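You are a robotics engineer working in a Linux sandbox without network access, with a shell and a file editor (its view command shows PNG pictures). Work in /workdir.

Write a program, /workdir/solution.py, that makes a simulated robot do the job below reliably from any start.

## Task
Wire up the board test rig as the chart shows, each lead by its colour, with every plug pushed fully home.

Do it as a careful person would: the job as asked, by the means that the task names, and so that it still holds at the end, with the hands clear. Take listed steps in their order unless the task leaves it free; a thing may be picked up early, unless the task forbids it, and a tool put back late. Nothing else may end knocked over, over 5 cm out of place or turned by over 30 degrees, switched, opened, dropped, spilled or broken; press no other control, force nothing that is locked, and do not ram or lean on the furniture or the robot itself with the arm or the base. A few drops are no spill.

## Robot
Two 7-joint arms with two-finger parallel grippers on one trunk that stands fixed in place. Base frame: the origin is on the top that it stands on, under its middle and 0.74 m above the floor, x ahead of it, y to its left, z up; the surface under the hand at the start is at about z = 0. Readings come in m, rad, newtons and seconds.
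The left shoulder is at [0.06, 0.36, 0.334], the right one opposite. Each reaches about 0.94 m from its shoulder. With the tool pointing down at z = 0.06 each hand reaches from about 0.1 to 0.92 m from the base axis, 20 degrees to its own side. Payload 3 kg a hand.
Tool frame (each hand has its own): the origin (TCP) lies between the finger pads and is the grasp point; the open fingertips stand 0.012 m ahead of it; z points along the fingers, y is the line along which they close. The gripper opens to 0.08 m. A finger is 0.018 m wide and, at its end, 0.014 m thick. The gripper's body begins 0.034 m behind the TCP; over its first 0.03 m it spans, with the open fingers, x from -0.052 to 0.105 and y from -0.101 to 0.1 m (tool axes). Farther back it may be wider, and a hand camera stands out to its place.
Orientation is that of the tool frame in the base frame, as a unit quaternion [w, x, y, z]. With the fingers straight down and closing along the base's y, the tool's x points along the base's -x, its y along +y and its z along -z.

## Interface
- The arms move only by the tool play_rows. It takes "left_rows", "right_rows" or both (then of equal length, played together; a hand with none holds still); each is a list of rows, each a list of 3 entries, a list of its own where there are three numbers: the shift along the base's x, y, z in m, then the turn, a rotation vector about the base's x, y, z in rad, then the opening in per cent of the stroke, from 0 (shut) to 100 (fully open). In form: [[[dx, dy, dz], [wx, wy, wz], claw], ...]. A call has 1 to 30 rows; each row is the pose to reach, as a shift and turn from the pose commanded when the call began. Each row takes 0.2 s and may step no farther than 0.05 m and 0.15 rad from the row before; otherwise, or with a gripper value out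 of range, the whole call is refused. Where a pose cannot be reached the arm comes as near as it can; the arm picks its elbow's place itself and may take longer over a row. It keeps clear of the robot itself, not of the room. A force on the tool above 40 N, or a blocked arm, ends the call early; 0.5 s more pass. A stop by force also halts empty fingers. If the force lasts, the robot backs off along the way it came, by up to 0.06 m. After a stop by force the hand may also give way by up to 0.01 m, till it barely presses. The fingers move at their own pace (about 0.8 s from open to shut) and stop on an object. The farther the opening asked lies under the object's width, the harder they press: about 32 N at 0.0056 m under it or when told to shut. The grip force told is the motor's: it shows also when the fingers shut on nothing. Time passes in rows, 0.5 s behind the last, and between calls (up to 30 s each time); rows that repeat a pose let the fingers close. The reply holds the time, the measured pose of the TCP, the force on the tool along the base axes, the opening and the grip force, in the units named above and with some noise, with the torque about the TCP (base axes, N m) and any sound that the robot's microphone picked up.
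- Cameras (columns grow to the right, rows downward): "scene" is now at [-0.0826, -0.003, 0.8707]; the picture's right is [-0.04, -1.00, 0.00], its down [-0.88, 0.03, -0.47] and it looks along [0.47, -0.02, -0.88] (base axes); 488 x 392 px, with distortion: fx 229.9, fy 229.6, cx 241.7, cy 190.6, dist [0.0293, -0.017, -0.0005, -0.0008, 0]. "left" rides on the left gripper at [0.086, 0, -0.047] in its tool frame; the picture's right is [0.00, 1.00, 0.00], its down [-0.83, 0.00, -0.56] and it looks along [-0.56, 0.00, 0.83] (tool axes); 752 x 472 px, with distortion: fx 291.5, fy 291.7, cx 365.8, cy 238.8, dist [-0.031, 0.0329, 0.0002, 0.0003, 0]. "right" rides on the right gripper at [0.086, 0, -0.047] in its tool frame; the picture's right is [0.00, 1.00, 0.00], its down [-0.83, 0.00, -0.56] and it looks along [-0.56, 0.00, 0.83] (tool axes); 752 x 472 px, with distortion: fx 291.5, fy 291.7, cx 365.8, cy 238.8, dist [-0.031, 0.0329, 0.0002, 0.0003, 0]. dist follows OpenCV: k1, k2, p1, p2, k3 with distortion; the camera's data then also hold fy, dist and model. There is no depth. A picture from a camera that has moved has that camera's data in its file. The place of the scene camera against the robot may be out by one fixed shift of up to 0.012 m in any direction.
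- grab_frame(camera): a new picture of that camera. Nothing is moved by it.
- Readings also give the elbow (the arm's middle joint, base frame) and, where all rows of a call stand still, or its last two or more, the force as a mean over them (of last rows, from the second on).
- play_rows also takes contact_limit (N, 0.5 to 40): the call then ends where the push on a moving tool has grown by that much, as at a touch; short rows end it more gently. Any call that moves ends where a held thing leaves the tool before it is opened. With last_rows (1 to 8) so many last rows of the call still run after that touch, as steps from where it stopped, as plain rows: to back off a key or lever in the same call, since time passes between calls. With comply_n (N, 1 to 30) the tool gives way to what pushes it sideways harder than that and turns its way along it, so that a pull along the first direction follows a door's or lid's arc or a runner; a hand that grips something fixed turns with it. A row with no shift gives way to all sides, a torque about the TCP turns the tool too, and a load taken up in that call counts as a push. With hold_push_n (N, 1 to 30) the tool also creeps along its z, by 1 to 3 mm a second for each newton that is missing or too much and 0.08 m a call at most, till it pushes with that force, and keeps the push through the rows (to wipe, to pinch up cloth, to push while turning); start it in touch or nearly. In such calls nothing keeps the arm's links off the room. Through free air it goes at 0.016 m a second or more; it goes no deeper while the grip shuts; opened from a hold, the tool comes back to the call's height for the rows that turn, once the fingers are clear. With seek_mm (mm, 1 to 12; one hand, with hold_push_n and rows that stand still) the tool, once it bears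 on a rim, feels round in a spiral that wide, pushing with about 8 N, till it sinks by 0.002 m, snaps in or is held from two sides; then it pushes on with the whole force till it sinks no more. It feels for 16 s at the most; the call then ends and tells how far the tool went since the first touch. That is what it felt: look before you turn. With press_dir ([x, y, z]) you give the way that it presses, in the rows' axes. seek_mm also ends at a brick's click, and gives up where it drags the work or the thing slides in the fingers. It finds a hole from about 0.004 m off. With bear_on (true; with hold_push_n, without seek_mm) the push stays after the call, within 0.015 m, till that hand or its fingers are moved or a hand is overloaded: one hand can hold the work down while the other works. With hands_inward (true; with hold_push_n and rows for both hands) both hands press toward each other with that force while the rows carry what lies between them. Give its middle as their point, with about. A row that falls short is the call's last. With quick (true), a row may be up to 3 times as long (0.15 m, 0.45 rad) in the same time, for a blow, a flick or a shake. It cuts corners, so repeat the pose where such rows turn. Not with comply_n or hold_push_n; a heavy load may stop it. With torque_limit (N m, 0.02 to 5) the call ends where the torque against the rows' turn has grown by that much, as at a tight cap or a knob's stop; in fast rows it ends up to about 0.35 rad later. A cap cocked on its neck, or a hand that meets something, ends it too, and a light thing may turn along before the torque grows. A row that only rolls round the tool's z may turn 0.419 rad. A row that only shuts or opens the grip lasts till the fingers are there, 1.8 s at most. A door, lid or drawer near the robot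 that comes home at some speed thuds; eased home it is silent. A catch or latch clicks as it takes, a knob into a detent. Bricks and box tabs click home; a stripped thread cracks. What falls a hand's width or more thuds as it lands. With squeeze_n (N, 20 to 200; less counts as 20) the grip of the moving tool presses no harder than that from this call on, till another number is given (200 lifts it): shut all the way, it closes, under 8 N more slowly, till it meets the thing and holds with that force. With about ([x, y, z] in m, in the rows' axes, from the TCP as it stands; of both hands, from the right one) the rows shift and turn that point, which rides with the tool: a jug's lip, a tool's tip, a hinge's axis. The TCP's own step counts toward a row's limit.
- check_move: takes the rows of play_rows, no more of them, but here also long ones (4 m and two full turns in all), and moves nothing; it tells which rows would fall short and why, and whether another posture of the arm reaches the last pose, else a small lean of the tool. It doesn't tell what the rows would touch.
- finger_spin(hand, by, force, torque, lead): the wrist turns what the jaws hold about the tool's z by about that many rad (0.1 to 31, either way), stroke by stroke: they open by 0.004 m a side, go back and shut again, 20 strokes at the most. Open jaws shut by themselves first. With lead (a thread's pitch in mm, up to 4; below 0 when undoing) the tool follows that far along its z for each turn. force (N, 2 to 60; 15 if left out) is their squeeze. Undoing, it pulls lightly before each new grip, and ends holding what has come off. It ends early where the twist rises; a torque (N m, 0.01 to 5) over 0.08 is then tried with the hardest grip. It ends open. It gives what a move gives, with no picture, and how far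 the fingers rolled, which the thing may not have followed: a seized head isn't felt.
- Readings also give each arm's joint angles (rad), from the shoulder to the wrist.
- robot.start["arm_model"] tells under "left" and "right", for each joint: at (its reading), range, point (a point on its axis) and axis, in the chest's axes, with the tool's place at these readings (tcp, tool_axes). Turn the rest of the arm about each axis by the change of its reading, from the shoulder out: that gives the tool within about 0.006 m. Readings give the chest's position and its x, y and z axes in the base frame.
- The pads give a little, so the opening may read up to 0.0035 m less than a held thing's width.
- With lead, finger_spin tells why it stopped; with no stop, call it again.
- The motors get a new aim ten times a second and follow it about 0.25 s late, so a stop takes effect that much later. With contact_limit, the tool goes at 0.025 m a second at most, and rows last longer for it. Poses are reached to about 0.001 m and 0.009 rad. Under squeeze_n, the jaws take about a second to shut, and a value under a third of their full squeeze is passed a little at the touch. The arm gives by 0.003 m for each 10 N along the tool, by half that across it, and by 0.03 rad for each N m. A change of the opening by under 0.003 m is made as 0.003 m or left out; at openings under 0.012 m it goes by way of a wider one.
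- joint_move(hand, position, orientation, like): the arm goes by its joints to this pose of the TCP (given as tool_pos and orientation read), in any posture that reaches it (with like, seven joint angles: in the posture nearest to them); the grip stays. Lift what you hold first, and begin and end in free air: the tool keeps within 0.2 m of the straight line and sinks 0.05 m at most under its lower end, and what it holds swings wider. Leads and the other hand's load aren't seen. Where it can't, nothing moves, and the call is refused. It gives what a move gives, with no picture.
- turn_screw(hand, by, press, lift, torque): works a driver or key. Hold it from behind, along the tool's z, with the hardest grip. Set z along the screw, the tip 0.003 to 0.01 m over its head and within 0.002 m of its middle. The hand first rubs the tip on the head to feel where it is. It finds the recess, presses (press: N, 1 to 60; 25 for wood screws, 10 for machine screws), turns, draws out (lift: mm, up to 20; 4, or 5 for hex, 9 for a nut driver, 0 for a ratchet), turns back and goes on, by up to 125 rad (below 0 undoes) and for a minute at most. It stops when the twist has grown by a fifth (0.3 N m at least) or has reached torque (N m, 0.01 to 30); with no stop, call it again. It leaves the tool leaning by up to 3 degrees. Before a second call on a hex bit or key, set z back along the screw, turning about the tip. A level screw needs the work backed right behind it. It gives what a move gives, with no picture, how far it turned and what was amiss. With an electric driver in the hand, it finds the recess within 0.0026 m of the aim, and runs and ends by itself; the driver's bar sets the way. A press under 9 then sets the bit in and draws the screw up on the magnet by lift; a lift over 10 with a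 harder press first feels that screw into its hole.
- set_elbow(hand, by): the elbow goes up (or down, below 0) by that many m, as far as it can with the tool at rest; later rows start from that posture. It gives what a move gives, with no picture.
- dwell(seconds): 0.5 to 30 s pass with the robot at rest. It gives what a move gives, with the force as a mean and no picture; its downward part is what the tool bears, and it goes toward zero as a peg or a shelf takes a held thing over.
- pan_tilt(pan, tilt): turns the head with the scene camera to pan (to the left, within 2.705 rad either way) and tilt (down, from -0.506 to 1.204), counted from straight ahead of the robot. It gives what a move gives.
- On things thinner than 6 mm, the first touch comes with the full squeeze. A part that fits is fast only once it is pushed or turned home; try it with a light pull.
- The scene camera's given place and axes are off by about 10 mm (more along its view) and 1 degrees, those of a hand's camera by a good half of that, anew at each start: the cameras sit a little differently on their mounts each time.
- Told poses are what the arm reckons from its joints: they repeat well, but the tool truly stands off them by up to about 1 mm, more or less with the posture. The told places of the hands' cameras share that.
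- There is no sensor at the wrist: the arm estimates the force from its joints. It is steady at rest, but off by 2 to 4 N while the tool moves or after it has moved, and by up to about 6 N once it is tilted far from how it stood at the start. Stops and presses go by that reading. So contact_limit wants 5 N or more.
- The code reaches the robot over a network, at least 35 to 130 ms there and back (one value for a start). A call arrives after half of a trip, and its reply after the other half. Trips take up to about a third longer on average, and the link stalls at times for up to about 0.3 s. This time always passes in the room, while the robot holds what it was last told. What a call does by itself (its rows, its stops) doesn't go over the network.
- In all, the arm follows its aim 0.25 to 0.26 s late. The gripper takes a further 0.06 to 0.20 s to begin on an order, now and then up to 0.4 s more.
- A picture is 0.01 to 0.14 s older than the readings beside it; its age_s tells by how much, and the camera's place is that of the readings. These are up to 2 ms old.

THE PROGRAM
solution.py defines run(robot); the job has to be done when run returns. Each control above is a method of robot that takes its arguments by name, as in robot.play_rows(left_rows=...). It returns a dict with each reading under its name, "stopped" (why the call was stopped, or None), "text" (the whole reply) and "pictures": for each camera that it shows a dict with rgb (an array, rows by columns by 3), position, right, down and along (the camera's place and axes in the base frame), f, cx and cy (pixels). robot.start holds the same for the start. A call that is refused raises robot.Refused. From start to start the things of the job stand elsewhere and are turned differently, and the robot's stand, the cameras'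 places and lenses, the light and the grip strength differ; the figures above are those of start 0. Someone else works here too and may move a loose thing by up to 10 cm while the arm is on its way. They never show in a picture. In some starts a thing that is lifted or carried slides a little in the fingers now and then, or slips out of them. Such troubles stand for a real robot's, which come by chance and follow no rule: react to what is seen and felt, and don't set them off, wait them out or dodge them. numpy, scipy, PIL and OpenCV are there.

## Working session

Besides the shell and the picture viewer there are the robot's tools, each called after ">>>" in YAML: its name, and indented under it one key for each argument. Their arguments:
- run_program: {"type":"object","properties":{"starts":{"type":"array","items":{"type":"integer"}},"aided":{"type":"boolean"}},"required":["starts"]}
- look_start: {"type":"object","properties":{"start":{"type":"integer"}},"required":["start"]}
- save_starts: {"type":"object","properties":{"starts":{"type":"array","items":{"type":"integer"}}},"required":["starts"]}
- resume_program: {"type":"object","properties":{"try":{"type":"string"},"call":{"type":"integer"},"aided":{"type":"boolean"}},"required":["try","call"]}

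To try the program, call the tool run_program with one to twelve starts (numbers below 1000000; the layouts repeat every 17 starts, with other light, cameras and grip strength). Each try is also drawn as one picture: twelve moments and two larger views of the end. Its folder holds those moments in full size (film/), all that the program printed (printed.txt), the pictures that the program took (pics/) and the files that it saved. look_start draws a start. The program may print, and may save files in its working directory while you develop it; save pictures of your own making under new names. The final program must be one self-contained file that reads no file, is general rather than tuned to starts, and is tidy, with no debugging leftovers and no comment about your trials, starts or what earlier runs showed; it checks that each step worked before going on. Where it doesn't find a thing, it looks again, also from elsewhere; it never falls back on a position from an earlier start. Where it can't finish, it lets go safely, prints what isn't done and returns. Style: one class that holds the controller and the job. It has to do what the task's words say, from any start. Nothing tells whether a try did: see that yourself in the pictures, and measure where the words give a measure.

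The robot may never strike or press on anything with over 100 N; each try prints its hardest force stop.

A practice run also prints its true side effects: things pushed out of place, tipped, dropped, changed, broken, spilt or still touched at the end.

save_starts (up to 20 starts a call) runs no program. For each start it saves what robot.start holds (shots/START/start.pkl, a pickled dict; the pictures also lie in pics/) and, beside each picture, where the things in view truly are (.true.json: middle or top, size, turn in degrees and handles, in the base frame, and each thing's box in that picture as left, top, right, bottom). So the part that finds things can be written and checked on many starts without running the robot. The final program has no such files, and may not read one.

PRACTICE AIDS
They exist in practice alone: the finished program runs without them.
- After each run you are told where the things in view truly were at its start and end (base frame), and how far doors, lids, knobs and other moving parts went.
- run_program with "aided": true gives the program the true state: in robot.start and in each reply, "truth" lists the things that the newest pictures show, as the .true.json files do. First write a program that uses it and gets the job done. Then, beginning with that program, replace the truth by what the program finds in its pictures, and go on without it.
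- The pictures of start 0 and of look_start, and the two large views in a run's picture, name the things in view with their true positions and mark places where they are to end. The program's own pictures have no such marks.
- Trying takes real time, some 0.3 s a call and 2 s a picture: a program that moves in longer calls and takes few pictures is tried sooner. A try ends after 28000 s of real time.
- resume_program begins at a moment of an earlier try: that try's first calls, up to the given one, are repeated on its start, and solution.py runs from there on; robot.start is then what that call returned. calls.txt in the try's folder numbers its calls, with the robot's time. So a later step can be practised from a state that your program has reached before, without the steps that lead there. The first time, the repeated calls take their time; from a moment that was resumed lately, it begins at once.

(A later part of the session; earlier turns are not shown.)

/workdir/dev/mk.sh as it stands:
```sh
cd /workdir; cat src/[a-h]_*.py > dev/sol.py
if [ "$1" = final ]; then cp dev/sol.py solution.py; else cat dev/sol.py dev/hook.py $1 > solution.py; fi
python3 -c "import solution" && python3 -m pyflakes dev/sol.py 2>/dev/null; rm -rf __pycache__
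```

```bash
cd /workdir; cp -r src dev/src_v16; cat src/d_cam.py src/e_sock.py; cat src/f_plug.py | head -60
```

```text
# ---------------------------------------------------------------- cameras

def told_pose(picture):
    axes = np.array([picture["right"], picture["down"], picture["along"]], float).T
    return np.array(picture["position"], float), Rotation.from_matrix(axes).as_matrix()


def make_view(picture, nominal=(np.zeros(3), np.eye(3)), error=np.zeros(6)):
    """A picture with the poses of its camera and of the tool that carries it at nominal, off by error."""
    told = told_pose(picture)
    lens = np.array([[picture["f"], 0, picture["cx"]], [0, picture["fy"], picture["cy"]], [0, 0, 1]])
    return SimpleNamespace(rgb=picture["rgb"], lens=lens, dist=np.array(picture["dist"], float),
                           pose=compose(told, (error[:3], turn(error[3:]))), tool=compose(told, invert(nominal)))


def project(view, points):
    local = within(view.pose, points)
    x, y = np.moveaxis(np.clip(local[..., :2] / np.maximum(local[..., 2:], 1e-4), -3, 3), -1, 0)
    k1, k2, p1, p2, k3 = view.dist
    r2 = np.minimum(x * x + y * y, 3.0)
    gain = 1 + r2 * (k1 + r2 * (k2 + r2 * k3))
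    u = x * gain + 2 * p1 * x * y + p2 * (r2 + 2 * x * x)
    v = y * gain + 2 * p2 * x * y + p1 * (r2 + 2 * y * y)
    return np.stack([u, v], -1) * np.diag(view.lens)[:2] + view.lens[:2, 2]


def in_picture(view, pixels, margin=2):
    return ((pixels > margin) & (pixels < np.array(view.rgb.shape[1::-1]) - 1 - margin)).all(-1)


def sample(image, pixels, how=cv2.INTER_LINEAR):
    return cv2.remap(image, pixels.astype(np.float32), None, how, borderMode=cv2.BORDER_REPLICATE)


def plane_grid(corner, across, down, width, height):
    return corner + np.arange(width)[None, :, None] * across + np.arange(height)[:, None, None] * down


def colour_score(rgb, grey, colour):
    """How far each pixel differs toward a lead's colour from grey, the bench's colour in that light."""
    r, g, b = np.moveaxis(np.log((rgb + 4.0) / (grey + 4.0)), -1, 0)
    if colour == "black":
        return -np.maximum(np.maximum(r, g), b)
    if colour == "white":
        return np.minimum(np.minimum(r, g), b)
    if colour == "yellow":
        return np.minimum(r, g) - b
    own, first, second = {"red": (r, g, b), "green": (g, r, b), "blue": (b, r, g)}[colour]
    return own - np.maximum(first, second)


def colour_share(rgb, grey, colour, shades=False):
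    """From 0 to 1, how much each pixel has a lead's colour.

    With shades, black and white get a longer scale, on which a plug's edge shows against its shadow.
    """
    scale = SHADE_SCALES[colour] if shades and colour in SHADE_SCALES else COLOUR_SCALES[colour]
    return np.interp(colour_score(rgb, grey, colour), scale, (0, 1)).astype(np.float32)

# ---------------------------------------------------------------- seeing the rig

def spot_meters(view, grid, yellow, blue):
    """The middles of the largest patches on a grid that are at least so yellow and so blue, or None."""
    rgb = sample(view.rgb, project(view, grid)) + 4.0
    rgb /= np.median(rgb.reshape(-1, 3), axis=0)
    r, g, b = np.moveaxis(rgb / rgb.sum(2, keepdims=True), -1, 0)
    middles = []
    for mask in (np.minimum(r, g) - b > yellow, b - r > blue):
        mask = cv2.morphologyEx(mask.astype(np.uint8), cv2.MORPH_CLOSE, np.ones((5, 5), np.uint8))
        mask = cv2.morphologyEx(mask, cv2.MORPH_OPEN, np.ones((7, 7), np.uint8))
        count, labels, stats, _ = cv2.connectedComponentsWithStats(mask)
        if count < 2:
            return None
        middles.append(grid[labels == 1 + stats[1:, cv2.CC_STAT_AREA].argmax()].mean(0))
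    return middles if 0.22 < middles[0][1] - middles[1][1] < 0.40 else None


def spot_rig(view):
    """The rig's rough pose from the tops of the yellow and the blue meter in a view from above, or None."""
    grid = plane_grid(np.array([0.72, 0.6, 0.1]), np.array([0, -0.004, 0]), np.array([-0.004, 0, 0]), 300, 95)
    middles = spot_meters(view, grid, 0.18, 0.2)
    return middles and (np.mean(middles, 0) - [0.058, 0.02, 0.1], np.eye(3))


def read_chart(view, rig):
    """Each lead's two sockets, by the colours of the lines that leave the sockets on the chart, or None.

    The chart draws the rig's front to scale, and the USB lead fits only the two USB sockets.
    """
    chart = compose(rig, (CHART_MIDDLE, heading(0, -CHART_LEAN)))
    grid = plane_grid(np.array([0, 0.36, 0.12]), np.array([0, -0.003, 0]), np.array([0, 0, -0.003]), 240, 80)
    middles = spot_meters(view, place(chart, grid), 0.12, 0.12)
    if middles is None:
        return None
    yellow_y, blue_y = (np.mean(INSTRUMENTS[k][:2]) for k in (1, 3))
    left = (middles[0] - middles[1]) / (yellow_y - blue_y)
    down = np.cross(left, chart[1][:, 0])
    names = [name for name in SOCKETS if "USB" not in name]
    ends, scores = [colour for colour in PLUGS if PLUGS[colour] is BANANA] * 2, []
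    for name in names:
        grid = plane_grid(middles[0] + (SOCKETS[name] - yellow_y - 0.02) * left + 0.049 * down, 0.001 * left,
                          0.001 * down, 35, 10)
        shades = np.array(sorted(sample(view.rgb, project(view, grid)).mean(0), key=sum))
        scores.append([colour_score(shades[:12].mean(0), shades[-12:].mean(0), colour) for colour in ends])
    sockets, picks = linear_sum_assignment(scores, maximize=True)
    if np.array(scores)[sockets, picks].min() < 0.04:
        return None
    colours = {names[socket]: ends[pick] for socket, pick in zip(sockets, picks)}
    colours.update({name: "white" for name in SOCKETS if name not in names})
    return {colour: [name for name in SOCKETS if colours.get(name) == colour] for colour in PLUGS}


def socket_likeness(image, pixel_size, blur, usb=False):
    """For each place in a square-on image, the share of its contrast that a socket's ring and hole explain."""
    size = 2 * round(0.0115 / pixel_size) + 1
    x, y = np.meshgrid(*[(np.arange(4 * size) - (4 * size - 1) / 2) * pixel_size / 4] * 2)
    radius = np.hypot(x, y)
    hole = np.maximum(np.abs(x) - 0.0073, np.abs(y) - 0.0036) if usb else radius - 0.003

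    def shrunk(layer):
        layer = cv2.GaussianBlur(layer.astype(np.float32), (0, 0), 4 * blur / pixel_size,
                                 borderType=cv2.BORDER_REPLICATE)
        return cv2.resize(layer, (size, size), interpolation=cv2.INTER_AREA)

    window = (shrunk(radius) < 0.0115).astype(np.float32)
    layers = (np.ones_like(x), x, y, radius < 0.009, np.abs(hole) < 0.0003, hole < 0)
    basis = np.linalg.qr(np.stack([(shrunk(layer) * window).ravel() for layer in layers], 1))[0]
    basis = np.ascontiguousarray(basis.T.reshape(-1, size, size), np.float32)
    explained, contrast = 0, 6 * window.sum()
    for channel in cv2.split(image.astype(np.float32) - 80):
        parts = [cv2.matchTemplate(channel, pattern, cv2.TM_CCORR) ** 2 for pattern in basis]
        contrast = contrast + cv2.matchTemplate(channel ** 2, window, cv2.TM_CCORR) - sum(parts[:3])
        explained = explained + sum(parts[3:])
    return explained / contrast


def find_socket(view, rig, name, reach):
    """Where a free socket shows on the rig's front, within reach of where it should be, or None."""
    point, pixel_size = socket_point(rig, name), 0.0004
    if not in_picture(view, project(view, point), 25):
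        return None
    steps = int(reach / pixel_size)
    half = steps + round(0.0115 / pixel_size)
    across, down = -pixel_size * rig[1][:, 1], -pixel_size * rig[1][:, 2]
    grid = plane_grid(point - half * (across + down), across, down, 2 * half + 1, 2 * half + 1)
    blur = 0.75 * np.linalg.norm(point - view.pose[0]) / view.lens[0, 0]
    likeness = socket_likeness(sample(view.rgb, project(view, grid), cv2.INTER_CUBIC), pixel_size, blur, "USB" in name)
    row, column = np.unravel_index(likeness.argmax(), likeness.shape)
    if likeness[row, column] < (0.55 if "USB" in name else 0.8) or max(abs(row - steps), abs(column - steps)) == steps:
        return None

    def peak(before, at, after):
        return 0.5 * (before - after) / (before - 2 * at + after - 1e-12)

    return (point + (column - steps + peak(*likeness[row, column - 1:column + 2])) * across
            + (row - steps + peak(*likeness[row - 1:row + 2, column])) * down)


def socket_rays(view, origin):
    """The directions from the camera to all that looks like a socket on a rig's front at about this origin."""
    grid = plane_grid(origin + [0, 0.44, 0.088], np.array([0, -0.001, 0]), np.array([0, 0, -0.001]), 800, 96)
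    likeness = socket_likeness(sample(view.rgb, project(view, grid), cv2.INTER_CUBIC), 0.001, 0.001)
    rows, columns = np.nonzero((likeness == cv2.dilate(likeness, np.ones((15, 15)))) & (likeness > 0.6))
    border = (len(grid) - len(likeness)) // 2
    return grid[rows + border, columns + border] - view.pose[0]


def match_sockets(view, guess):
    """The rig's pose near a guess, from the row of sockets in one picture, or None."""
    slides = np.arange(-0.09, 0.09, 0.001)
    places = slides[:, None, None] + np.array(list(SOCKETS.values()))
    most, best = 4.5, None
    for plane in np.arange(-0.08, 0.081, 0.016):
        rays = socket_rays(view, guess[0] + [plane, 0, 0])
        for yaw, depth in itertools.product(np.arange(-0.12, 0.121, 0.01), np.arange(-0.008, 0.009, 0.002)):
            rig = guess[0] + [plane + depth, 0, 0], heading(yaw)
            camera, local = within(rig, view.pose[0]), rays @ rig[1]
            hits = camera - local * camera[0] / local[:, :1]
            misses = np.abs(hits[:, 1, None] - places).min(2)
            counts = np.exp(-(misses / 0.003) ** 2) @ (np.abs(hits[:, 2] - SOCKET_HEIGHT) < 0.02)
            if counts.max() > most:
                most, best = counts.max(), (place(rig, [0, slides[counts.argmax()], 0]), rig[1])
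    return best


def between_fingers(view):
    """The pixel midway between the shut fingers, from the edges between their dark pads and the metal."""
    grid = plane_grid(PAD_FRONT - [0, 0.02, 0.004], np.array([0, 1e-4, 0]), np.array([0, 0, 5e-4]), 401, 17)
    shades = sample(view.rgb, project(view, place(view.tool, grid)), cv2.INTER_CUBIC).mean((0, 2))
    slope = cv2.GaussianBlur(np.gradient(np.log(shades + 4))[None], (0, 0), 2)[0]
    middles, halves = np.meshgrid(np.arange(150, 251), np.arange(68, 100))
    best = (np.maximum(slope[middles + halves], 0) * np.maximum(-slope[middles - halves], 0)).argmax()
    return project(view, place(view.tool, grid[8, middles.flat[best]]))


def adjust(pictures, nominal, rig):
    """The rig's pose and the camera's error on its mount, from several pictures of the sockets, or None."""
    def unpack(values):
        return (np.r_[values[:2], 0], heading(values[2])), [make_view(p, nominal, values[3:]) for p in pictures]

    values = np.r_[rig[0][:2], yaw_of(rig[1]), np.zeros(6)]
    for reach in (0.02, 0.012, 0.006, 0.004):
        rig, views = unpack(values)
        found = [(k, name, find_socket(view, rig, name, reach)) for k, view in enumerate(views) for name in SOCKETS]
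        found = [(k, name, project(views[k], point)) for k, name, point in found if point is not None]
        if len(found) < 4:
            return None
        middle = between_fingers(views[0])

        def residuals(trial):
            trial_rig, trial_views = unpack(trial)
            errors = [project(trial_views[k], socket_point(trial_rig, name)) - pixel for k, name, pixel in found]
            fingers = project(trial_views[0], place(trial_views[0].tool, PAD_FRONT))[0] - middle[0]
            return np.r_[np.ravel(errors), trial[3:] / np.repeat([0.02, 0.2], 3),
                         [fingers] * (30 if reach < 0.005 else 0)]

        result = least_squares(residuals, values, loss="soft_l1", x_scale=0.01)
        values = result.x
    if len(found) < 20 or np.median(np.abs(result.fun)) > 0.6:
        return None
    return unpack(values)[0], values[3:]


def socket_offset(view, rig, name, plugged):
    """How far a socket shows from where it should be, judged by itself and its neighbours, or None."""
    offsets, weights = [], []
    for other in SOCKETS:
        distance = abs(SOCKETS[other] - SOCKETS[name])
        point = find_socket(view, rig, other, 0.004) if distance < 0.08 and other not in plugged else None
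        if point is not None:
            offsets.append(point - socket_point(rig, other))
            weights.append(1 / (0.02 + distance) ** 2)
    return np.average(offsets, 0, weights) if offsets else None


# ---------------------------------------------------------------- seeing the plugs

def body_points(shape):
    """Points on a plug's body, a box with rounded edges, in the plug's frame."""
    normals = box_points((-1, 1), (-1, 1), (-1, 1), 0.9)
    normals /= np.linalg.norm(normals, axis=1, keepdims=True)
    normals = np.vstack([normals, np.eye(3), -np.eye(3)])
    corners = box_points((EDGE_RADIUS - BODY_LENGTH, -EDGE_RADIUS),
                         np.array([-1, 1]) * (shape.half_width - EDGE_RADIUS),
                         np.array([-1, 1]) * (shape.half_height - EDGE_RADIUS), 1.0)
    return (corners[:, None] + EDGE_RADIUS * normals).reshape(-1, 3)


def outline(view, pose, shape, count=72):
    """Points of the body's outline (plug's frame) with their outward normals in the picture."""
    points = body_points(shape)
    pixels = project(view, place(pose, points))
    hull = cv2.convexHull(pixels.astype(np.float32), returnPoints=False)[:, 0]
    hull = np.r_[hull, hull[0]]
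    way = np.r_[0, np.cumsum(np.linalg.norm(np.diff(pixels[hull], axis=0), axis=1))]
    stops = np.linspace(0, way[-1], count, endpoint=False)
    points = np.column_stack([np.interp(stops, way, axis) for axis in points[hull].T])
    pixels = project(view, place(pose, points))
    normals = (np.roll(pixels, -1, 0) - np.roll(pixels, 1, 0))[:, ::-1] * [1, -1]
    normals /= np.linalg.norm(normals, axis=1, keepdims=True) + 1e-9
    boot = place(pose, [[-BODY_LENGTH, 0, 0], [-BODY_LENGTH - BOOT_LENGTH - 0.006, 0, -0.001]])
    boot_radius = 0.0038 * view.lens[0, 0] / max(within(view.pose, boot[0])[2], 0.02)
    free = (segment_distance(pixels, *project(view, boot)) > boot_radius) & in_picture(view, pixels)
    return points[free], normals[free]


def edge_drops(share, pixels, normals, span):
    """How steeply the share falls outward at offsets of up to span pixels from each outline point."""
    offsets = np.arange(-span - 1, span + 1.01, 0.25)
    profiles = sample(share, pixels[:, None] + offsets[:, None] * normals[:, None])
    return offsets[4:-4], profiles[:, :-8] - profiles[:, 8:]


def fit_plug(view, grey, colour, pose, spread, reach):
    """Moves a plug's pose till its outline lies on the edges in a picture.

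    spread is how far the pose may be off along and about the plug's axes, and reach how many
    pixels off the plug is looked for. Gives the pose and which points of the outline fit.
    """
    def moved(step):
        pivot = np.array([-BODY_LENGTH / 2, 0, 0])
        rotation = turn(step[3:] * spread[3:])
        return compose(pose, (pivot + step[:3] * spread[:3] - rotation @ pivot, rotation))

    share = colour_share(view.rgb, grey, colour, shades=True)
    step, spread = np.zeros(6), np.asarray(spread, float)
    for span in (None, 3.0, 2.0, 1.5):
        points, normals = outline(view, moved(step), PLUGS[colour])
        if len(points) < 10:
            return pose, np.zeros(1, bool)
        pixels, rows = project(view, place(moved(step), points)), np.arange(len(points))
        offsets, drops = edge_drops(share, pixels, normals, span or reach)
        if span is None:
            shifts = box_points((-reach, reach), (-reach, reach), (0, 0), 0.5)[::2, :2]
```

```bash
cd /workdir; sed -n 61,275p src/f_plug.py
```

```text
            shifts = shifts[np.linalg.norm(shifts, axis=1) < reach]
            columns = np.round(4 * (shifts @ normals.T + reach)).astype(int)
            support = np.sqrt(np.maximum(drops - 0.04, 0))[rows, columns].sum(1)
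            edges, found = pixels + shifts[support.argmax()], rows >= 0
        else:
            best = np.argmax(drops * np.exp(-0.5 * (offsets / span) ** 2), axis=1)
            weights = np.maximum(drops, 0) ** 2 * (np.abs(offsets - offsets[best, None]) < 1.3) + 1e-9
            edges = pixels + normals * (weights @ offsets / weights.sum(1))[:, None]
            found = drops[rows, best] > 0.17

        def misfit(trial):
            return np.sum((project(view, place(moved(trial), points)) - edges) * normals, axis=1)

        def residuals(trial):
            error = misfit(trial)[found] / ((span or reach) / 2.5)
            return np.r_[np.sign(error) * np.sqrt(np.log1p(error ** 2)), trial]

        step = least_squares(residuals, step, max_nfev=8).x
    return moved(step), found & (np.abs(misfit(step)) < 1.0)


def bench_map(view, rig, plugged):
    """The bench round the camera as seen from above, 1 mm to a pixel, with the part that is in sight."""
    camera = within(rig, view.pose[0])
    reach = min(1.1 * camera[2], 0.34)
    depth = np.clip(0.16 - camera[0], 0.2, rig[0][0] - 0.13)
    grid = plane_grid(place(rig, [-0.003, camera[1] + reach, 0.007]), -0.001 * rig[1][:, 1],
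                      -0.001 * rig[1][:, 0], int(2000 * reach), int(1000 * depth))
    pixels = project(view, grid)
    hidden = np.zeros(view.rgb.shape[:2], np.uint8)
    for name in plugged:
        block = box_points((-0.036, 0), (-0.009, 0.009), (-0.008, 0.008), 1.0)
        block = project(view, place((socket_point(rig, name), rig[1]), block))
        cv2.fillConvexPoly(hidden, cv2.convexHull(block.astype(np.int32)), 1)
    under_fingers = pixels[..., 1] < view.lens[1, 2] + 0.34 * view.lens[1, 1]
    shown = in_picture(view, pixels) & under_fingers
    seen = shown & (sample(hidden, pixels, cv2.INTER_NEAREST) == 0)
    shown[-1] = shown[:, 0] = shown[:, -1] = False
    rgb = sample(view.rgb, pixels)
    tint = np.median(rgb[seen], axis=0) if seen.any() else np.ones(3)
    light = np.where(seen, rgb.mean(2), tint.mean()).astype(np.uint8)
    grey = cv2.medianBlur(light, 61)[..., None] * tint / max(tint.mean(), 1)
    inner = cv2.erode(shown.astype(np.uint8), np.ones((45, 45), np.uint8))
    return SimpleNamespace(view=view, grid=grid, rgb=rgb, seen=seen, inner=inner, grey=grey, tint=tint)


def on_map(bench, point):
    """Whether a plug at a point would show on a bench map."""
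    corner = bench.grid[0, 0]
    row, column = (round((point - corner) @ (step - corner) / 1e-6) for step in (bench.grid[1, 0], bench.grid[0, 1]))
    return row < bench.inner.shape[0] and 0 <= column < bench.inner.shape[1] and bench.inner[max(row, 0), column]


def plug_pattern(shape, yaw):
    """Weights that answer with 1 to a plug on the bench map, with its body's middle in the centre."""
    down, across = np.mgrid[-34:35, -34:35] * 0.001
    ahead = -down * np.cos(yaw) - across * np.sin(yaw)
    side = np.abs(down * np.sin(yaw) - across * np.cos(yaw))
    body = (np.abs(ahead) < 0.012) & (side < shape.half_width)
    flanks = body & (side > 0.003)
    tail = (ahead < -0.016) & (ahead > -0.032) & (side < 0.002)
    around = ((np.abs(ahead + 0.004) < 0.018) & (np.abs(side - shape.half_width - 0.008) < 0.002)
              | (np.abs(ahead - 0.023) < 0.003) & (side < shape.half_width))
    parts = ((body, 0.3), (flanks, 0.5), (tail, 0.2), (around, -0.8))
    return sum(weight * part / part.sum() for part, weight in parts).astype(np.float32)


def grey_near(bench, point):
    nearest = np.linalg.norm(bench.grid[::4, ::4] - point, axis=-1).argmin()
    return bench.grey[::4, ::4].reshape(-1, 3)[nearest]


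def find_plugs(bench, rig, colour):
    """The loose plugs of one colour in a view from above, the clearest first. In doubt, a plug faces the rig."""
    shape = PLUGS[colour]
    share = colour_share(bench.rgb, bench.grey, colour) * bench.seen
    yaws = np.arange(36) * np.pi / 18
    answers = np.array([cv2.filter2D(share, -1, plug_pattern(shape, yaw), borderType=cv2.BORDER_CONSTANT)
                        + 0.03 * (np.cos(yaw) - 1) for yaw in yaws])
    best, plugs = answers.max(0) * bench.inner, []
    for _ in range(5):
        row, column = np.unravel_index(best.argmax(), best.shape)
        score = best[row, column]
        if score < 0.3:
            break
        cv2.circle(best, (int(column), int(row)), 11, 0, -1)
        middle = np.r_[bench.grid[row, column, :2], shape.half_height]
        rotation = rig[1] @ heading(yaws[answers[:, row, column].argmax()])
        pose, fits = fit_plug(bench.view, grey_near(bench, middle), colour,
                              (middle + rotation[:, 0] * BODY_LENGTH / 2, rotation),
                              [0.004, 0.004, 0.001, 0.02, 0.02, 0.2], 5.0)
        middle = place(pose, [-BODY_LENGTH / 2, 0, 0])
        if fits.sum() > max(0.5, 1 - score) * max(len(fits), 50) and all(
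                np.linalg.norm(middle - other.middle) > 0.011 for other in plugs):
            plugs.append(SimpleNamespace(colour=colour, shape=shape, pose=pose, middle=middle,
                                         clarity=score + fits.mean()))
    return sorted(plugs, key=lambda plug: -plug.clarity)


def plug_at_socket(bench, socket, colour):
    """The plug of this colour that sticks in a socket, wholly or in part, in a view from above, or None.

    A plug that is askew only hangs at the socket's mouth.
    """
    shape, fitted = PLUGS[colour], []
    for back in (0.0, 0.006, 0.012):
        start = shifted(socket, -back * socket[1][:, 0])
        pose, fits = fit_plug(bench.view, grey_near(bench, start[0] - [0.03, 0, 0]), colour, start,
                              [0.003, 0.001, 0.0005, 0.02, 0.02, 0.05], 4.0)
        out = -within(socket, pose[0])[0]
        if fits.sum() > 0.4 * max(len(fits), 50) and -0.003 < out < shape.pin:
            fitted.append(SimpleNamespace(colour=colour, shape=shape, pose=pose, clarity=fits.mean(), out=out,
                                          bench=bench, middle=place(pose, [-BODY_LENGTH / 2, 0, 0])))
    plug = max(fitted, key=lambda plug: plug.clarity, default=None)
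    return plug if plug and abs(yaw_of(socket[1].T @ plug.pose[1])) < 0.07 else None


def lead_masks(bench):
    """Where each lead shows on the bench map; dark patches that only line another lead are its shadow."""
    masks = {}
    for colour in PLUGS:
        grey = cv2.dilate(bench.grey, np.ones((51, 51))) if colour == "white" else bench.grey
        score = colour_score(bench.rgb, grey, colour)
        shares = {"black": (0.45, 0.55), "white": (0.08, 0.35)}.get(colour, (0.25, 1.0))
        least, most = np.interp(shares, (0, 1), COLOUR_SCALES[colour])
        mask = (score > np.clip(0.55 * cv2.dilate(score, np.ones((7, 7))), least, most)) & bench.seen
        masks[colour] = cv2.morphologyEx(mask.astype(np.uint8), cv2.MORPH_OPEN, np.ones((2, 2)))
    others = cv2.dilate(sum(masks.values()) - masks["black"], np.ones((13, 13)))
    count, labels = cv2.connectedComponents(masks["black"])
    masks["black"] *= np.bincount(labels[others == 0], minlength=count)[labels] > 20
    return masks


def map_leads(bench, rig, plugged):
    """For each colour, the points of the bench map that its lead covers and which of them are as wide as a plug.

    A lead that is plugged in hangs above the bench near the rig, so its points are also given at that height.
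    """
    camera, leads = bench.view.pose[0], {}
    for colour, mask in lead_masks(bench).items():
        wide = cv2.morphologyEx(mask, cv2.MORPH_OPEN, cv2.getStructuringElement(cv2.MORPH_ELLIPSE, (9, 9))) > 0
        points = raised = bench.grid[mask > 0]
        hangs = colour in plugged.values()
        for _ in range(2 * hangs):
            height = np.interp(-within(rig, raised)[:, 0], (0.045, 0.16), (SOCKET_HEIGHT, 0.007))
            raised = camera + (points - camera) * ((camera[2] - height) / (camera[2] - points[:, 2]))[:, None]
        done = list(plugged.values()).count(colour) == 2
        leads[colour] = SimpleNamespace(points=points, raised=raised, wide=wide[mask > 0] & (not done), hangs=hangs)
    return leads


def follow_cable(plug, points):
    """Frames 1 cm apart along a plug's axis and on along its cable, each facing the way to the plug's pin."""
    frames = [(place(plug.pose, [-back, 0, 0]), heading(yaw_of(plug.pose[1]))) for back in (0.014, 0.024, 0.034)]
    hidden = 0
    while len(frames) < 25 and hidden < 4:
        x, y, _ = within(frames[-1], points).T
        ahead = (np.abs(np.hypot(x, y) - 0.01) < 0.002) & (np.abs(y) < -0.7 * x)
        hidden = 0 if ahead.sum() > 3 else hidden + 1
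        rotation = frames[-1][1] @ heading(0 if hidden else np.median(np.arctan(y[ahead] / x[ahead])))
        frames.append((frames[-1][0] - 0.01 * rotation[:, 0], rotation))
    return frames[:len(frames) - hidden]


def crossings(loose):
    """The pairs of colours whose loose leads cross each other."""
    def straddles(first, second):
        along, offset = np.diff(first, axis=0)[:, None], second - first[:-1, None]
        left = along[..., 0] * offset[..., 1] > along[..., 1] * offset[..., 0]
        return left[:, 1:] != left[:, :-1]

    lines = [(colour, np.array([point for point, _ in plug.cable])) for colour in loose for plug in loose[colour]]
    return {frozenset((first, second)) for (first, a), (second, b) in itertools.combinations(lines, 2)
            if first != second and (straddles(a, b) & straddles(b, a).T).any()}


def survey_plug(plug, bench):
    """Notes a plug's cable and what is in the fingers' way near it: other plugs, lying and hanging cables."""
    shape, points, plug.crowding = plug.shape, bench.leads[plug.colour].points, {}
    plug.cable = follow_cable(plug, points)
    plug.other_cable = [frame for other in bench.plugs[plug.colour] if other is not plug
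                        for frame in follow_cable(other, points)]
    bodies = [place(other.pose, box_points((0, other.shape.pin), (-0.0015, 0.0015), (0, 0), 0.0015))
              for plugs in bench.plugs.values() for other in plugs if other is not plug]
    lying, hanging = [], []
    for colour, lead in bench.leads.items():
        x, y, _ = within(plug.pose, lead.points).T
        beside = (x > -BODY_LENGTH - BOOT_LENGTH) & (x < 0.003) & (np.abs(y) < shape.half_width + 0.003)
        own = (x > -0.002) & (x < shape.pin + 0.003) & (np.abs(y) < shape.half_width) & (colour in ("white", "black"))
        if colour == "black":
            own |= beside & (np.abs(y) > shape.half_width - 0.001)
        if colour == plug.colour:
            own |= beside
            for (start, _), (end, _) in zip(plug.cable, plug.cable[1:]):
                own |= segment_distance(lead.points[:, :2], start[:2], end[:2]) < 0.005
        on_top = np.sum(beside & ~own & (np.abs(y) < 0.004)) > 15
        if colour != plug.colour or not lead.hangs:
            bodies.append(lead.points[~own & lead.wide])
        lying.append(lead.raised[~own & (lead.raised[:, 2] < 0.022)])
        hanging.append(lead.raised[~own & (lead.hangs or on_top)])
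        near = ~own & (np.abs(x + GRIP_BACK) < 0.016) & (np.abs(y) < 0.026)
        plug.crowding[colour] = min(near.sum() / 100, 0.6) + min(np.sum(near & lead.wide) / 30, 1.5) + on_top
    plug.bodies, plug.lying, plug.hanging = np.vstack(bodies), np.vstack(lying), np.vstack(hanging)


def laid_plug(point):
    """What is known of a plug that has been laid down and not yet seen again."""
    return SimpleNamespace(middle=point, cable=[(point, np.eye(3))], crowding={})


def area_within(points, frame, xs, half_width):
    """How many square millimetres the points of a bench map cover in a strip along a frame's x axis."""
    x, y, _ = within(frame, points).T
    return int(np.sum((x > xs[0]) & (x < xs[1]) & (np.abs(y) < half_width)))
```

```bash
cd /workdir; cat src/g_plan.py
```

```text
# ---------------------------------------------------------------- choosing grasps

HAND_POINTS = np.vstack([
    box_points((-0.022, 0.022), (-0.101, 0.101), (-0.034, -0.034), 0.011),
    box_points((-0.028, 0.028), (-0.103, 0.103), (-0.075, -0.055), 0.03),
    box_points((-0.052, -0.029), (-0.018, 0.018), (-0.045, -0.045), 0.004),
    box_points((-0.052, -0.052), (-0.018, 0.018), (-0.082, -0.045), 0.012),
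    box_points((0.094, 0.094), (-0.022, 0.022), (-0.049, -0.049), 0.011),
    box_points((0.109, 0.109), (-0.022, 0.022), (-0.068, -0.068), 0.011)])


def clearance(tool, opening, rig, plugged):
    """How far the hand stays from the instruments and the plugs in them, at a pose and straight above it."""
    outer = opening / 2 + FINGER_THICKNESS
    fingers = box_points((-0.009, 0.009), (-outer, outer), (-0.034, 0.012), 0.015)
    x, y, z = within(rig, place(tool, np.vstack([HAND_POINTS, fingers]))).T[..., None]
    blocks = [(0.0, right - 0.008, left + 0.008, top) for right, left, top in INSTRUMENTS]
    blocks += [(0.042, SOCKETS[name] - 0.008, SOCKETS[name] + 0.008, SOCKET_HEIGHT + 0.006) for name in plugged]
    depth, right, left, top = np.array(blocks).T
    gaps = np.maximum([-depth - x, np.maximum(right - y, y - left), z - top], 0)
    return np.linalg.norm(gaps, axis=0).min()


def grasp_pose(plug, grasp):
    """The tool's pose for a grasp on a lying plug or its cable."""
    point = place(plug, grasp.point)
    point[2] = grasp.height + 0.012 * np.cos(grasp.tilt) + 0.009 * np.sin(grasp.tilt)
    return point, fingers_down(yaw_of(plug[1]) + grasp.yaw, grasp.tilt)


def under_fingers(points, tool, opening, margin=0.0):
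    """The area of a bench map's points that lies under or between the open fingers."""
    frame = tool[0], heading(yaw_of(-tool[1]))
    return area_within(points, frame, (-0.011 - 2 * margin, 0.014 + margin), opening / 2 + FINGER_THICKNESS + margin)


def make_grasp(plug, point, yaw, behind, skew, tilt):
    """A grasp at a point and yaw in the plug's frame, which lies that far along the lead behind the body's middle.

    On the body, the fingertips stay above lying cables.
    """
    on_body = abs(behind) < 0.015
    width = 0.007 if behind > 0.015 else 2 * plug.shape.half_width - 0.004 * (not on_body)
    grasp = SimpleNamespace(point=point, yaw=yaw + skew, tilt=tilt, on_body=on_body, behind=max(behind, 0),
                            height=0.0012 if on_body else 0.0003, ahead=plug.pose[1][:, 0], onward=[],
                            opening=(width + 0.018 * abs(np.sin(skew))) / np.cos(skew) + 0.009)
    tool = grasp_pose(plug.pose, grasp)
    grasp.bodies = under_fingers(plug.bodies, tool, grasp.opening)
    grasp.lying = under_fingers(plug.lying, tool, grasp.opening, 0.001)
    grasp.hanging = under_fingers(plug.hanging, tool, grasp.opening, 0.003)
    if on_body and grasp.lying > 12:
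        grasp.height = 0.0042
    grasp.tool = grasp_pose(plug.pose, grasp)
    return grasp


def can_take(arm, rig, plugged, grasp):
    """Whether the wrist can turn that far, which is farther inward than outward, and the hand has room."""
    return (-1.6 < inward(arm) * yaw_of(-grasp.tool[1]) < 2.9
            and clearance(grasp.tool, grasp.opening, rig, plugged) > 0.0045)


def misses_near(tool, missed):
    return sum(np.linalg.norm(tool[0][:2] - grasp.tool[0][:2]) < 0.008 for grasp in missed)


def creep(plug, grasp):
    """How far a plug slides forward while fingers that shut askew turn it square."""
    return min(1.4 * plug.shape.half_width * grasp.yaw ** 2, 0.004)


def hold_on(tool, plug, grasp, forward=0.0):
    """The pose in the tool of a plug that lay flat and that the fingers have centred, squared and slid forward."""
    rotation = heading(yaw_of(-tool[1]))
    front = np.r_[tool[0][:2], plug.shape.half_height] + rotation @ ([forward, 0, 0] - grasp.point)
    return compose(invert(tool), (front, rotation))


def plugging_grasp(arm, rig, plugged, missed, plug, name):
    """The cost of the best grasp with which this arm can take a plug and push it into a socket, and that grasp."""
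    options, point, socket = [], np.array([-GRIP_BACK, 0, 0]), (socket_point(rig, name), rig[1])
    for share, tilt in itertools.product(np.arange(0, 0.81, 0.2), np.arange(0.25, 0.56, 0.025)):
        skew = -np.clip(yaw_of(plug.pose[1]), -share, share)
        grasp = make_grasp(plug, point, 0.0, GRIP_BACK - BODY_LENGTH / 2, skew, tilt)
        home = compose(socket, invert(hold_on(grasp.tool, plug, grasp)))
        home = shifted(home, [0, 0, 0.0012 - grasp.height])
        grasp.onward = [shifted(grasp.tool, [0, 0, 0.08]), shifted(home, [0, 0, 0.045]), home]
        if (grasp.bodies < 10 and misses_near(grasp.tool, missed) < 2 and can_take(arm, rig, plugged, grasp)
                and clearance(home, 2 * plug.shape.half_width + 0.009, rig, []) > 0.002):
            cost = 3 * tilt + 3 * skew ** 2 + share / 10 + (grasp.lying > 12) + min(grasp.hanging / 50, 4)
            options.append((cost, grasp, home))
    options = sorted(options, key=lambda option: option[0])[:25]
    costs = [cost + max(least_strain(arm, pose) for pose in (grasp.tool, shifted(grasp.tool, [0, 0, 0.11]), home))
             for cost, grasp, home in options]
    return (min(costs), options[np.argmin(costs)][1]) if options and min(costs) < 10 else (np.inf, None)


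def socket_grasp(rig, plug, socket):
    """The most upright grasp on a plug in a socket that leaves the hand room to push it home."""
    grasp = SimpleNamespace(point=np.array([-GRIP_BACK, 0, 0]), yaw=0.0, on_body=True, behind=0.007,
                            height=SOCKET_HEIGHT - plug.shape.half_height + 0.0012,
                            opening=2 * plug.shape.half_width + 0.009)
    for grasp.tilt in np.arange(0.25, 0.56, 0.025):
        if clearance(grasp_pose(socket, grasp), grasp.opening, rig, []) > 0.002:
            break
    grasp.tool = grasp_pose((plug.pose[0], socket[1]), grasp)
    return grasp


def fetching_grasp(arm, rig, plugged, missed, plug):
    """The cost of the best grasp on a plug, its pin or its cable, to bring it to a better place, and that grasp.

    Where the cable runs alongside that of the lead's other plug, a grasp would take both. Fingers that are
    far askew push the plug off by its body before they reach its pin, and at its boot they slip off its edge.
    """
    options, fronts = [], [(place(plug.pose, [x, 0, 0]), plug.cable[0][1]) for x in (0.01, -0.003)]
    for index, frame in enumerate(fronts + plug.cable[:20], -len(fronts)):
        point, rotation = compose(invert(plug.pose), frame)
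        doubled = index > 1 and any(np.linalg.norm(frame[0] - other) < 0.009 for other, _ in plug.other_cable)
        cost = 6 * doubled + (0.5 + 0.2 * index if index > 1 else 0.8 * max(-index, 0))
        cost += 2 * (index > 1) * sum(miss.behind > 0.015 for miss in missed) + 100 * (index == 2)
        widest = 0.6 if index < -1 else 0.9
        for skew, tilt in itertools.product(np.arange(-widest, widest + 0.01, 0.3), (0.0, 0.2, 0.4)):
            grasp = make_grasp(plug, point, yaw_of(rotation), 0.01 * index, skew, tilt)
            grasp.ahead = frame[1][:, 0]
            if can_take(arm, rig, plugged, grasp):
                options.append((cost + grasp.bodies / 4 + grasp.lying / (150 if grasp.on_body else 25)
                                + grasp.hanging / 50 + 4 * np.sin(skew) ** 2 + tilt
                                + 3 * misses_near(grasp.tool, missed), grasp))
    options = sorted(options, key=lambda option: option[0])[:50]
    costs = [cost + max(least_strain(arm, shifted(grasp.tool, [0, 0, up])) for up in (0, 0.11))
             for cost, grasp in options]
    return (min(costs), options[np.argmin(costs)][1]) if options and min(costs) < 60 else (np.inf, None)


def sweep_start(rig, plugged, plug, tool):
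    """How far aside the shut fingers come down, clear of the hanging cables, to push them out of the way."""
    options = [(np.inf, np.zeros(3))]
    for distance, angle in itertools.product(np.arange(0, 0.046, 0.0075), np.arange(16) * np.pi / 8):
        shift = distance * rig[1] @ heading(angle)[:, 0]
        start = shifted(tool, shift + [0, 0, 0.01])
        if clearance(start, 0.0, rig, plugged) > 0.004:
            taut = max(distance * np.cos(angle), 0)
            options.append((under_fingers(plug.hanging, start, 0.0, 0.003) / 25 + 25 * distance + 80 * taut, shift))
    return min(options, key=lambda option: option[0])[1]


# ---------------------------------------------------------------- choosing places

def rig_y(rig, plug):
    return within(rig, plug.middle)[1]


def cramping(points):
    """By how much plugs at these points lie too near to an arm's base for the hand to take them leaning forward."""
    offsets = (points[..., None, :2] - BASES) * [1, 1.3]
    return np.maximum(0.315 - np.linalg.norm(offsets, axis=-1).min(-1), 0)


def clear_spots(rig, bench, colour, wanted, other_end, asides=(0.0,)):
    """Places for a plug to lie in front of the rig, with their costs, the best first.

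    A good place is near the rig's y = wanted, on that side of the lead's other end, which is at
    y = other_end, and clear of the other leads at each of some distances aside.
    """
    others = [lead for name, lead in bench.leads.items() if name != colour]
    unseen = bench.grid[~bench.seen][::9]
    points = within(rig, np.vstack([lead.raised for lead in others] + [unseen]))[:, :2]
    weights = np.concatenate([np.full(len(lead.raised), 1.5 + 2 * lead.hangs) + lead.wide for lead in others]
                             + [np.full(len(unseen), 2.0)])
    options = []
    for depth, y in itertools.product(np.arange(0.08, 0.161, 0.01), wanted + np.arange(-0.14, 0.141, 0.007)):
        if SLOTS[0] - 0.04 < y < SLOTS[-1] + 0.04:
            covered = sum(weights @ np.exp(-np.sum(((points - [-depth, y + aside]) / [0.03, 0.028]) ** 2, axis=1))
                          for aside in asides) / 200
            width = (y - other_end) * np.sign(wanted - other_end)
            cost = (covered + 8 * abs(y - wanted) + 150 * (y - wanted) ** 2 + 8 * abs(depth - 0.09) + (width < 0)
                    + 80 * max(0.045 - abs(width), 0) + 30 * max(abs(width) - 0.22, 0))
            spot = place(rig, [-depth, y, 0])
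            options.append((cost + 150 * cramping(spot), spot))
    return sorted(options, key=lambda option: option[0])


def laying_pose(arm, spots, grasp):
    """The cost of the best of some spots for a held plug, and the tool's pose that lays it there, facing the rig."""
    options = []
    for cost, spot in spots[:120:2]:
        pose = spot + [-grasp.behind, 0, np.clip(grasp.tool[0][2], 0.014, 0.017)], fingers_down(0, grasp.tilt)
        options.append((cost + least_strain(arm, pose) / 3, pose))
    return min(options, key=lambda option: option[0])


def lifting_path(arm, bend, grasp):
    """The cost of the best way to lift a whole lead by a plug, and its tool poses.

    The hand goes up over the lead's bend, so that a lead that is hooked into it is not dragged toward the rig.
    """
    side, options = inward(arm), []
    for x, aside in itertools.product((0.27, 0.3, 0.33, 0.36), (-0.1, -0.05, 0.0, 0.05, 0.1, 0.15)):
        path = [(np.array([x, bend[1] + aside * side, z]), fingers_down(side * yaw))
                for z, yaw in ((0.17, 0.8), (HANG_HEIGHT - grasp.behind, 2.1))]
        off_bend = np.linalg.norm((path[0][0] - bend)[:2])
        options.append((15 * off_bend + max(least_strain(arm, pose) for pose in path) / 3, path))
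    return min(options, key=lambda option: option[0])


def landing_path(arm, rig, spots, grasp):
    """The cost of the best spot for the far plug of a hanging lead, that spot, and the tool's poses to land it.

    The held plug is led round in a U. It always points the way it goes, so that the lead gets no twist.
    """
    side, top, options = inward(arm), HANG_HEIGHT - grasp.behind, []
    for cost, spot in spots[:90:3]:
        path = [(place((spot, rig[1]), [-back, side * aside, max(top - drop, 0.13)]),
                 rig[1] @ heading(0, -lean) @ fingers_down(side * yaw, grasp.tilt))
                for back, aside, drop, yaw, lean in LANDING]
        options.append((cost + max(least_strain(arm, pose) for pose in path) / 3, spot, path))
    return min(options, key=lambda option: option[0])


def pair_up(rig, plugs, names):
    """Pairs of a plug and a socket's name, with costs: the lead's other plug is neither covered nor dragged along."""
    pairs = []
    for plug, name in itertools.product(plugs, names):
        cost = 2 * abs(SOCKETS[name] - rig_y(rig, plug))
        for other in plugs:
            if other is not plug:
                point = within(rig, other.middle)[:2]
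                leg = np.array([[-0.07, SOCKETS[name]], [point[0] - 0.17, rig_y(rig, plug)]])
                gap = min(segment_distance(point, *leg), segment_distance(point, leg[0] * [0, 1], leg[0]))
                cost += 2.5 * np.exp(-(gap / 0.028) ** 2) + 12 * max(abs(SOCKETS[name] - point[1]) - 0.14, 0)
        pairs.append((cost, plug, name))
    return pairs


# ---------------------------------------------------------------- choosing the order

def lead_places(rig, plugs):
    """Points of a loose lead in the rig's frame, its plugs first: as it lies, and as it would lie in each slot."""
    stops, ends = (0, 5, 10, 15), (plugs * 2)[:2]
    lying = [within(rig, plug.cable[:stop + 1][-1][0])[:2] for stop in stops for plug in ends]
    laid = [[-0.09 - 0.01 * stop, side * LEAD_WIDTH / 2] for stop in stops for side in (-1, 1)]
    return np.concatenate([[lying], laid + np.outer(SLOTS, [0, 1])[:, None]])


def covering(ends, places):
    """How badly a lead that hangs in a V between two points along the rig covers a loose lead in each place."""
    depth, aside = -places[..., 0], np.abs(places[..., 1] - np.mean(ends))
    outside = aside - np.interp(depth, (0.07, 0.2), (np.ptp(ends) / 2, 0.02))
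    under = (np.exp(-(np.hypot(np.maximum(outside, 0), np.maximum(depth - 0.2, 0)) / 0.03) ** 2)
             * np.interp(-outside, (0.03, 0.07), (1.0, 0.5)))
    return 1.5 * under[:, :2].sum(1) + 0.3 * under[:, 2:].max(1)


def overlap(first, second):
    """How much two loose leads are in each other's way, for each pair of their places."""
    offsets = (first[:, None, :, None] - second[:, None]) / [0.06, 0.028]
    near = np.exp(-np.sum(offsets ** 2, -1))
    return 4 * np.maximum(near[:, :, :2].max((2, 3)), near[..., :2].max((2, 3))) + 1.0 * near.max((2, 3))


def next_action(rig, wiring, loose, linked, movable):
    """The lead to go on with, the slot to move it to (None: it is plugged in), and whether it is lifted for that.

    A plugged lead hangs over the bench in front of its sockets, where plugs are then hard to take. So all
    orders are played through, in which the leads that would be covered may first be moved to a free slot.
    """
    ends = {colour: np.array([SOCKETS[name] for name in names]) for colour, names in wiring.items()}
    places = {colour: lead_places(rig, plugs) for colour, plugs in loose.items()}
    ys = {colour: places[colour][:, :2, 1].mean(1) for colour in loose}
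    goals = {colour: np.clip(ys[colour], ends[colour].min(), ends[colour].max()) for colour in loose}
    far = {colour: np.interp(np.abs(ys[colour] - goals[colour]), (0.05, 0.19, 0.5), (0, 0.3, 6)) for colour in loose}
    covered = {(top, lead): covering(ends[top], places[lead]) for top in wiring for lead in loose}
    crowded = {pair: overlap(places[pair[0]], places[pair[1]]) for pair in itertools.permutations(loose, 2)}
    slots = place(rig, [[-0.08, y, 0] for y in (0, *SLOTS)])

    def hindered(top, lead, at):
        """A lead is covered by the one that is plugged in, or lies on that one's way to its sockets."""
        return covered[top, lead] + ((ys[lead] - ys[top][at[top]]) * (ys[lead] - goals[top][at[top]]) < 0)

    def partners(lead, at):
        return [other for other in wiring if {lead, other} in linked and not at[lead] and not at.get(other)]

    def dragging(lead, others, at):
        """A lead on its way to its sockets drags a loose one that is hooked into it, and pulls on a plugged one."""
        way = abs(ys[lead][0] - ends[lead].mean())
        return sum(0.2 + 5 * way if other in others else 2.5 for other in partners(lead, at))

    def picking(lead, others, at):
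        costs = [sum(plug.crowding.get(other, 0) for other in others if not at[other]) for plug in loose[lead]]
        return (min(costs) + 0.5 * max(costs)) * (not at[lead])

    def moving(lead, others, at):
        """The costs of moving a lead to each slot, and for which it has to be lifted rather than shifted."""
        lifted = np.abs(ys[lead] - ys[lead][0]) > (0 if partners(lead, at) else 0.2)
        for other in others:
            lifted |= (ys[other][at[other]] - ys[lead][0]) * (ys[other][at[other]] - ys[lead]) < 0
        barred = ((np.abs(slots[:, 1]) > np.where(lifted, 0.26, 0.49)) | lifted & (PLUGS[lead] is USB)
                  | (lead not in movable))
        upset = sum(2.5 if PLUGS[other] is USB else 0.7 for other in partners(lead, at) if other in others)
        return (1 + (0.3 + upset) * lifted + 100 * barred + 100 * cramping(slots)
                + sum(crowded[lead, other][:, at[other]] for other in others)
                + sum(covered[top, lead] for top in wiring if top != lead and top not in others)), lifted

    def outcome(order):
        at, total, actions = dict.fromkeys(order, 0), 0.0, []
        for turn_number, colour in enumerate(order):
            later = order[turn_number + 1:]
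            for rank, lead in [*enumerate(later, 1), (0, colour)]:
                hooked = colour in partners(lead, at) if rank else partners(lead, at)
                if at[lead] or not (hooked or rank and hindered(colour, lead, at)[0] > 0.3):
                    continue
                others = [other for other in (colour, *later) if other != lead]
                costs, lifted = moving(lead, others, at)
                costs[0] = 2.5 * len(partners(lead, at))
                slot = np.argmin(costs + far[lead] + sum(hindered(top, lead, at) for top in others[:rank]))
                if slot:
                    total += costs[slot] + picking(lead, others, at) + 0.01 * len(later)
                    at[lead] = slot
                    actions.append((lead, SLOTS[slot - 1], bool(lifted[slot])))
            total += (far[colour][at[colour]] + dragging(colour, later, at) + picking(colour, later, at)
                      + sum(hindered(colour, lead, at)[at[lead]] for lead in later))
            actions.append((colour, None, False))
        return total, actions

    return min(map(outcome, itertools.permutations(loose)), key=lambda result: result[0])[1][0]
```

```bash
cd /workdir; sh dev/mk.sh final; awk 'length>120' solution.py | wc -l; grep -n "open(\|pickle\|truth\|_say" solution.py; wc -l solution.py; cp solution.py dev/final_057.py
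```

```text
0
1973 solution.py
```

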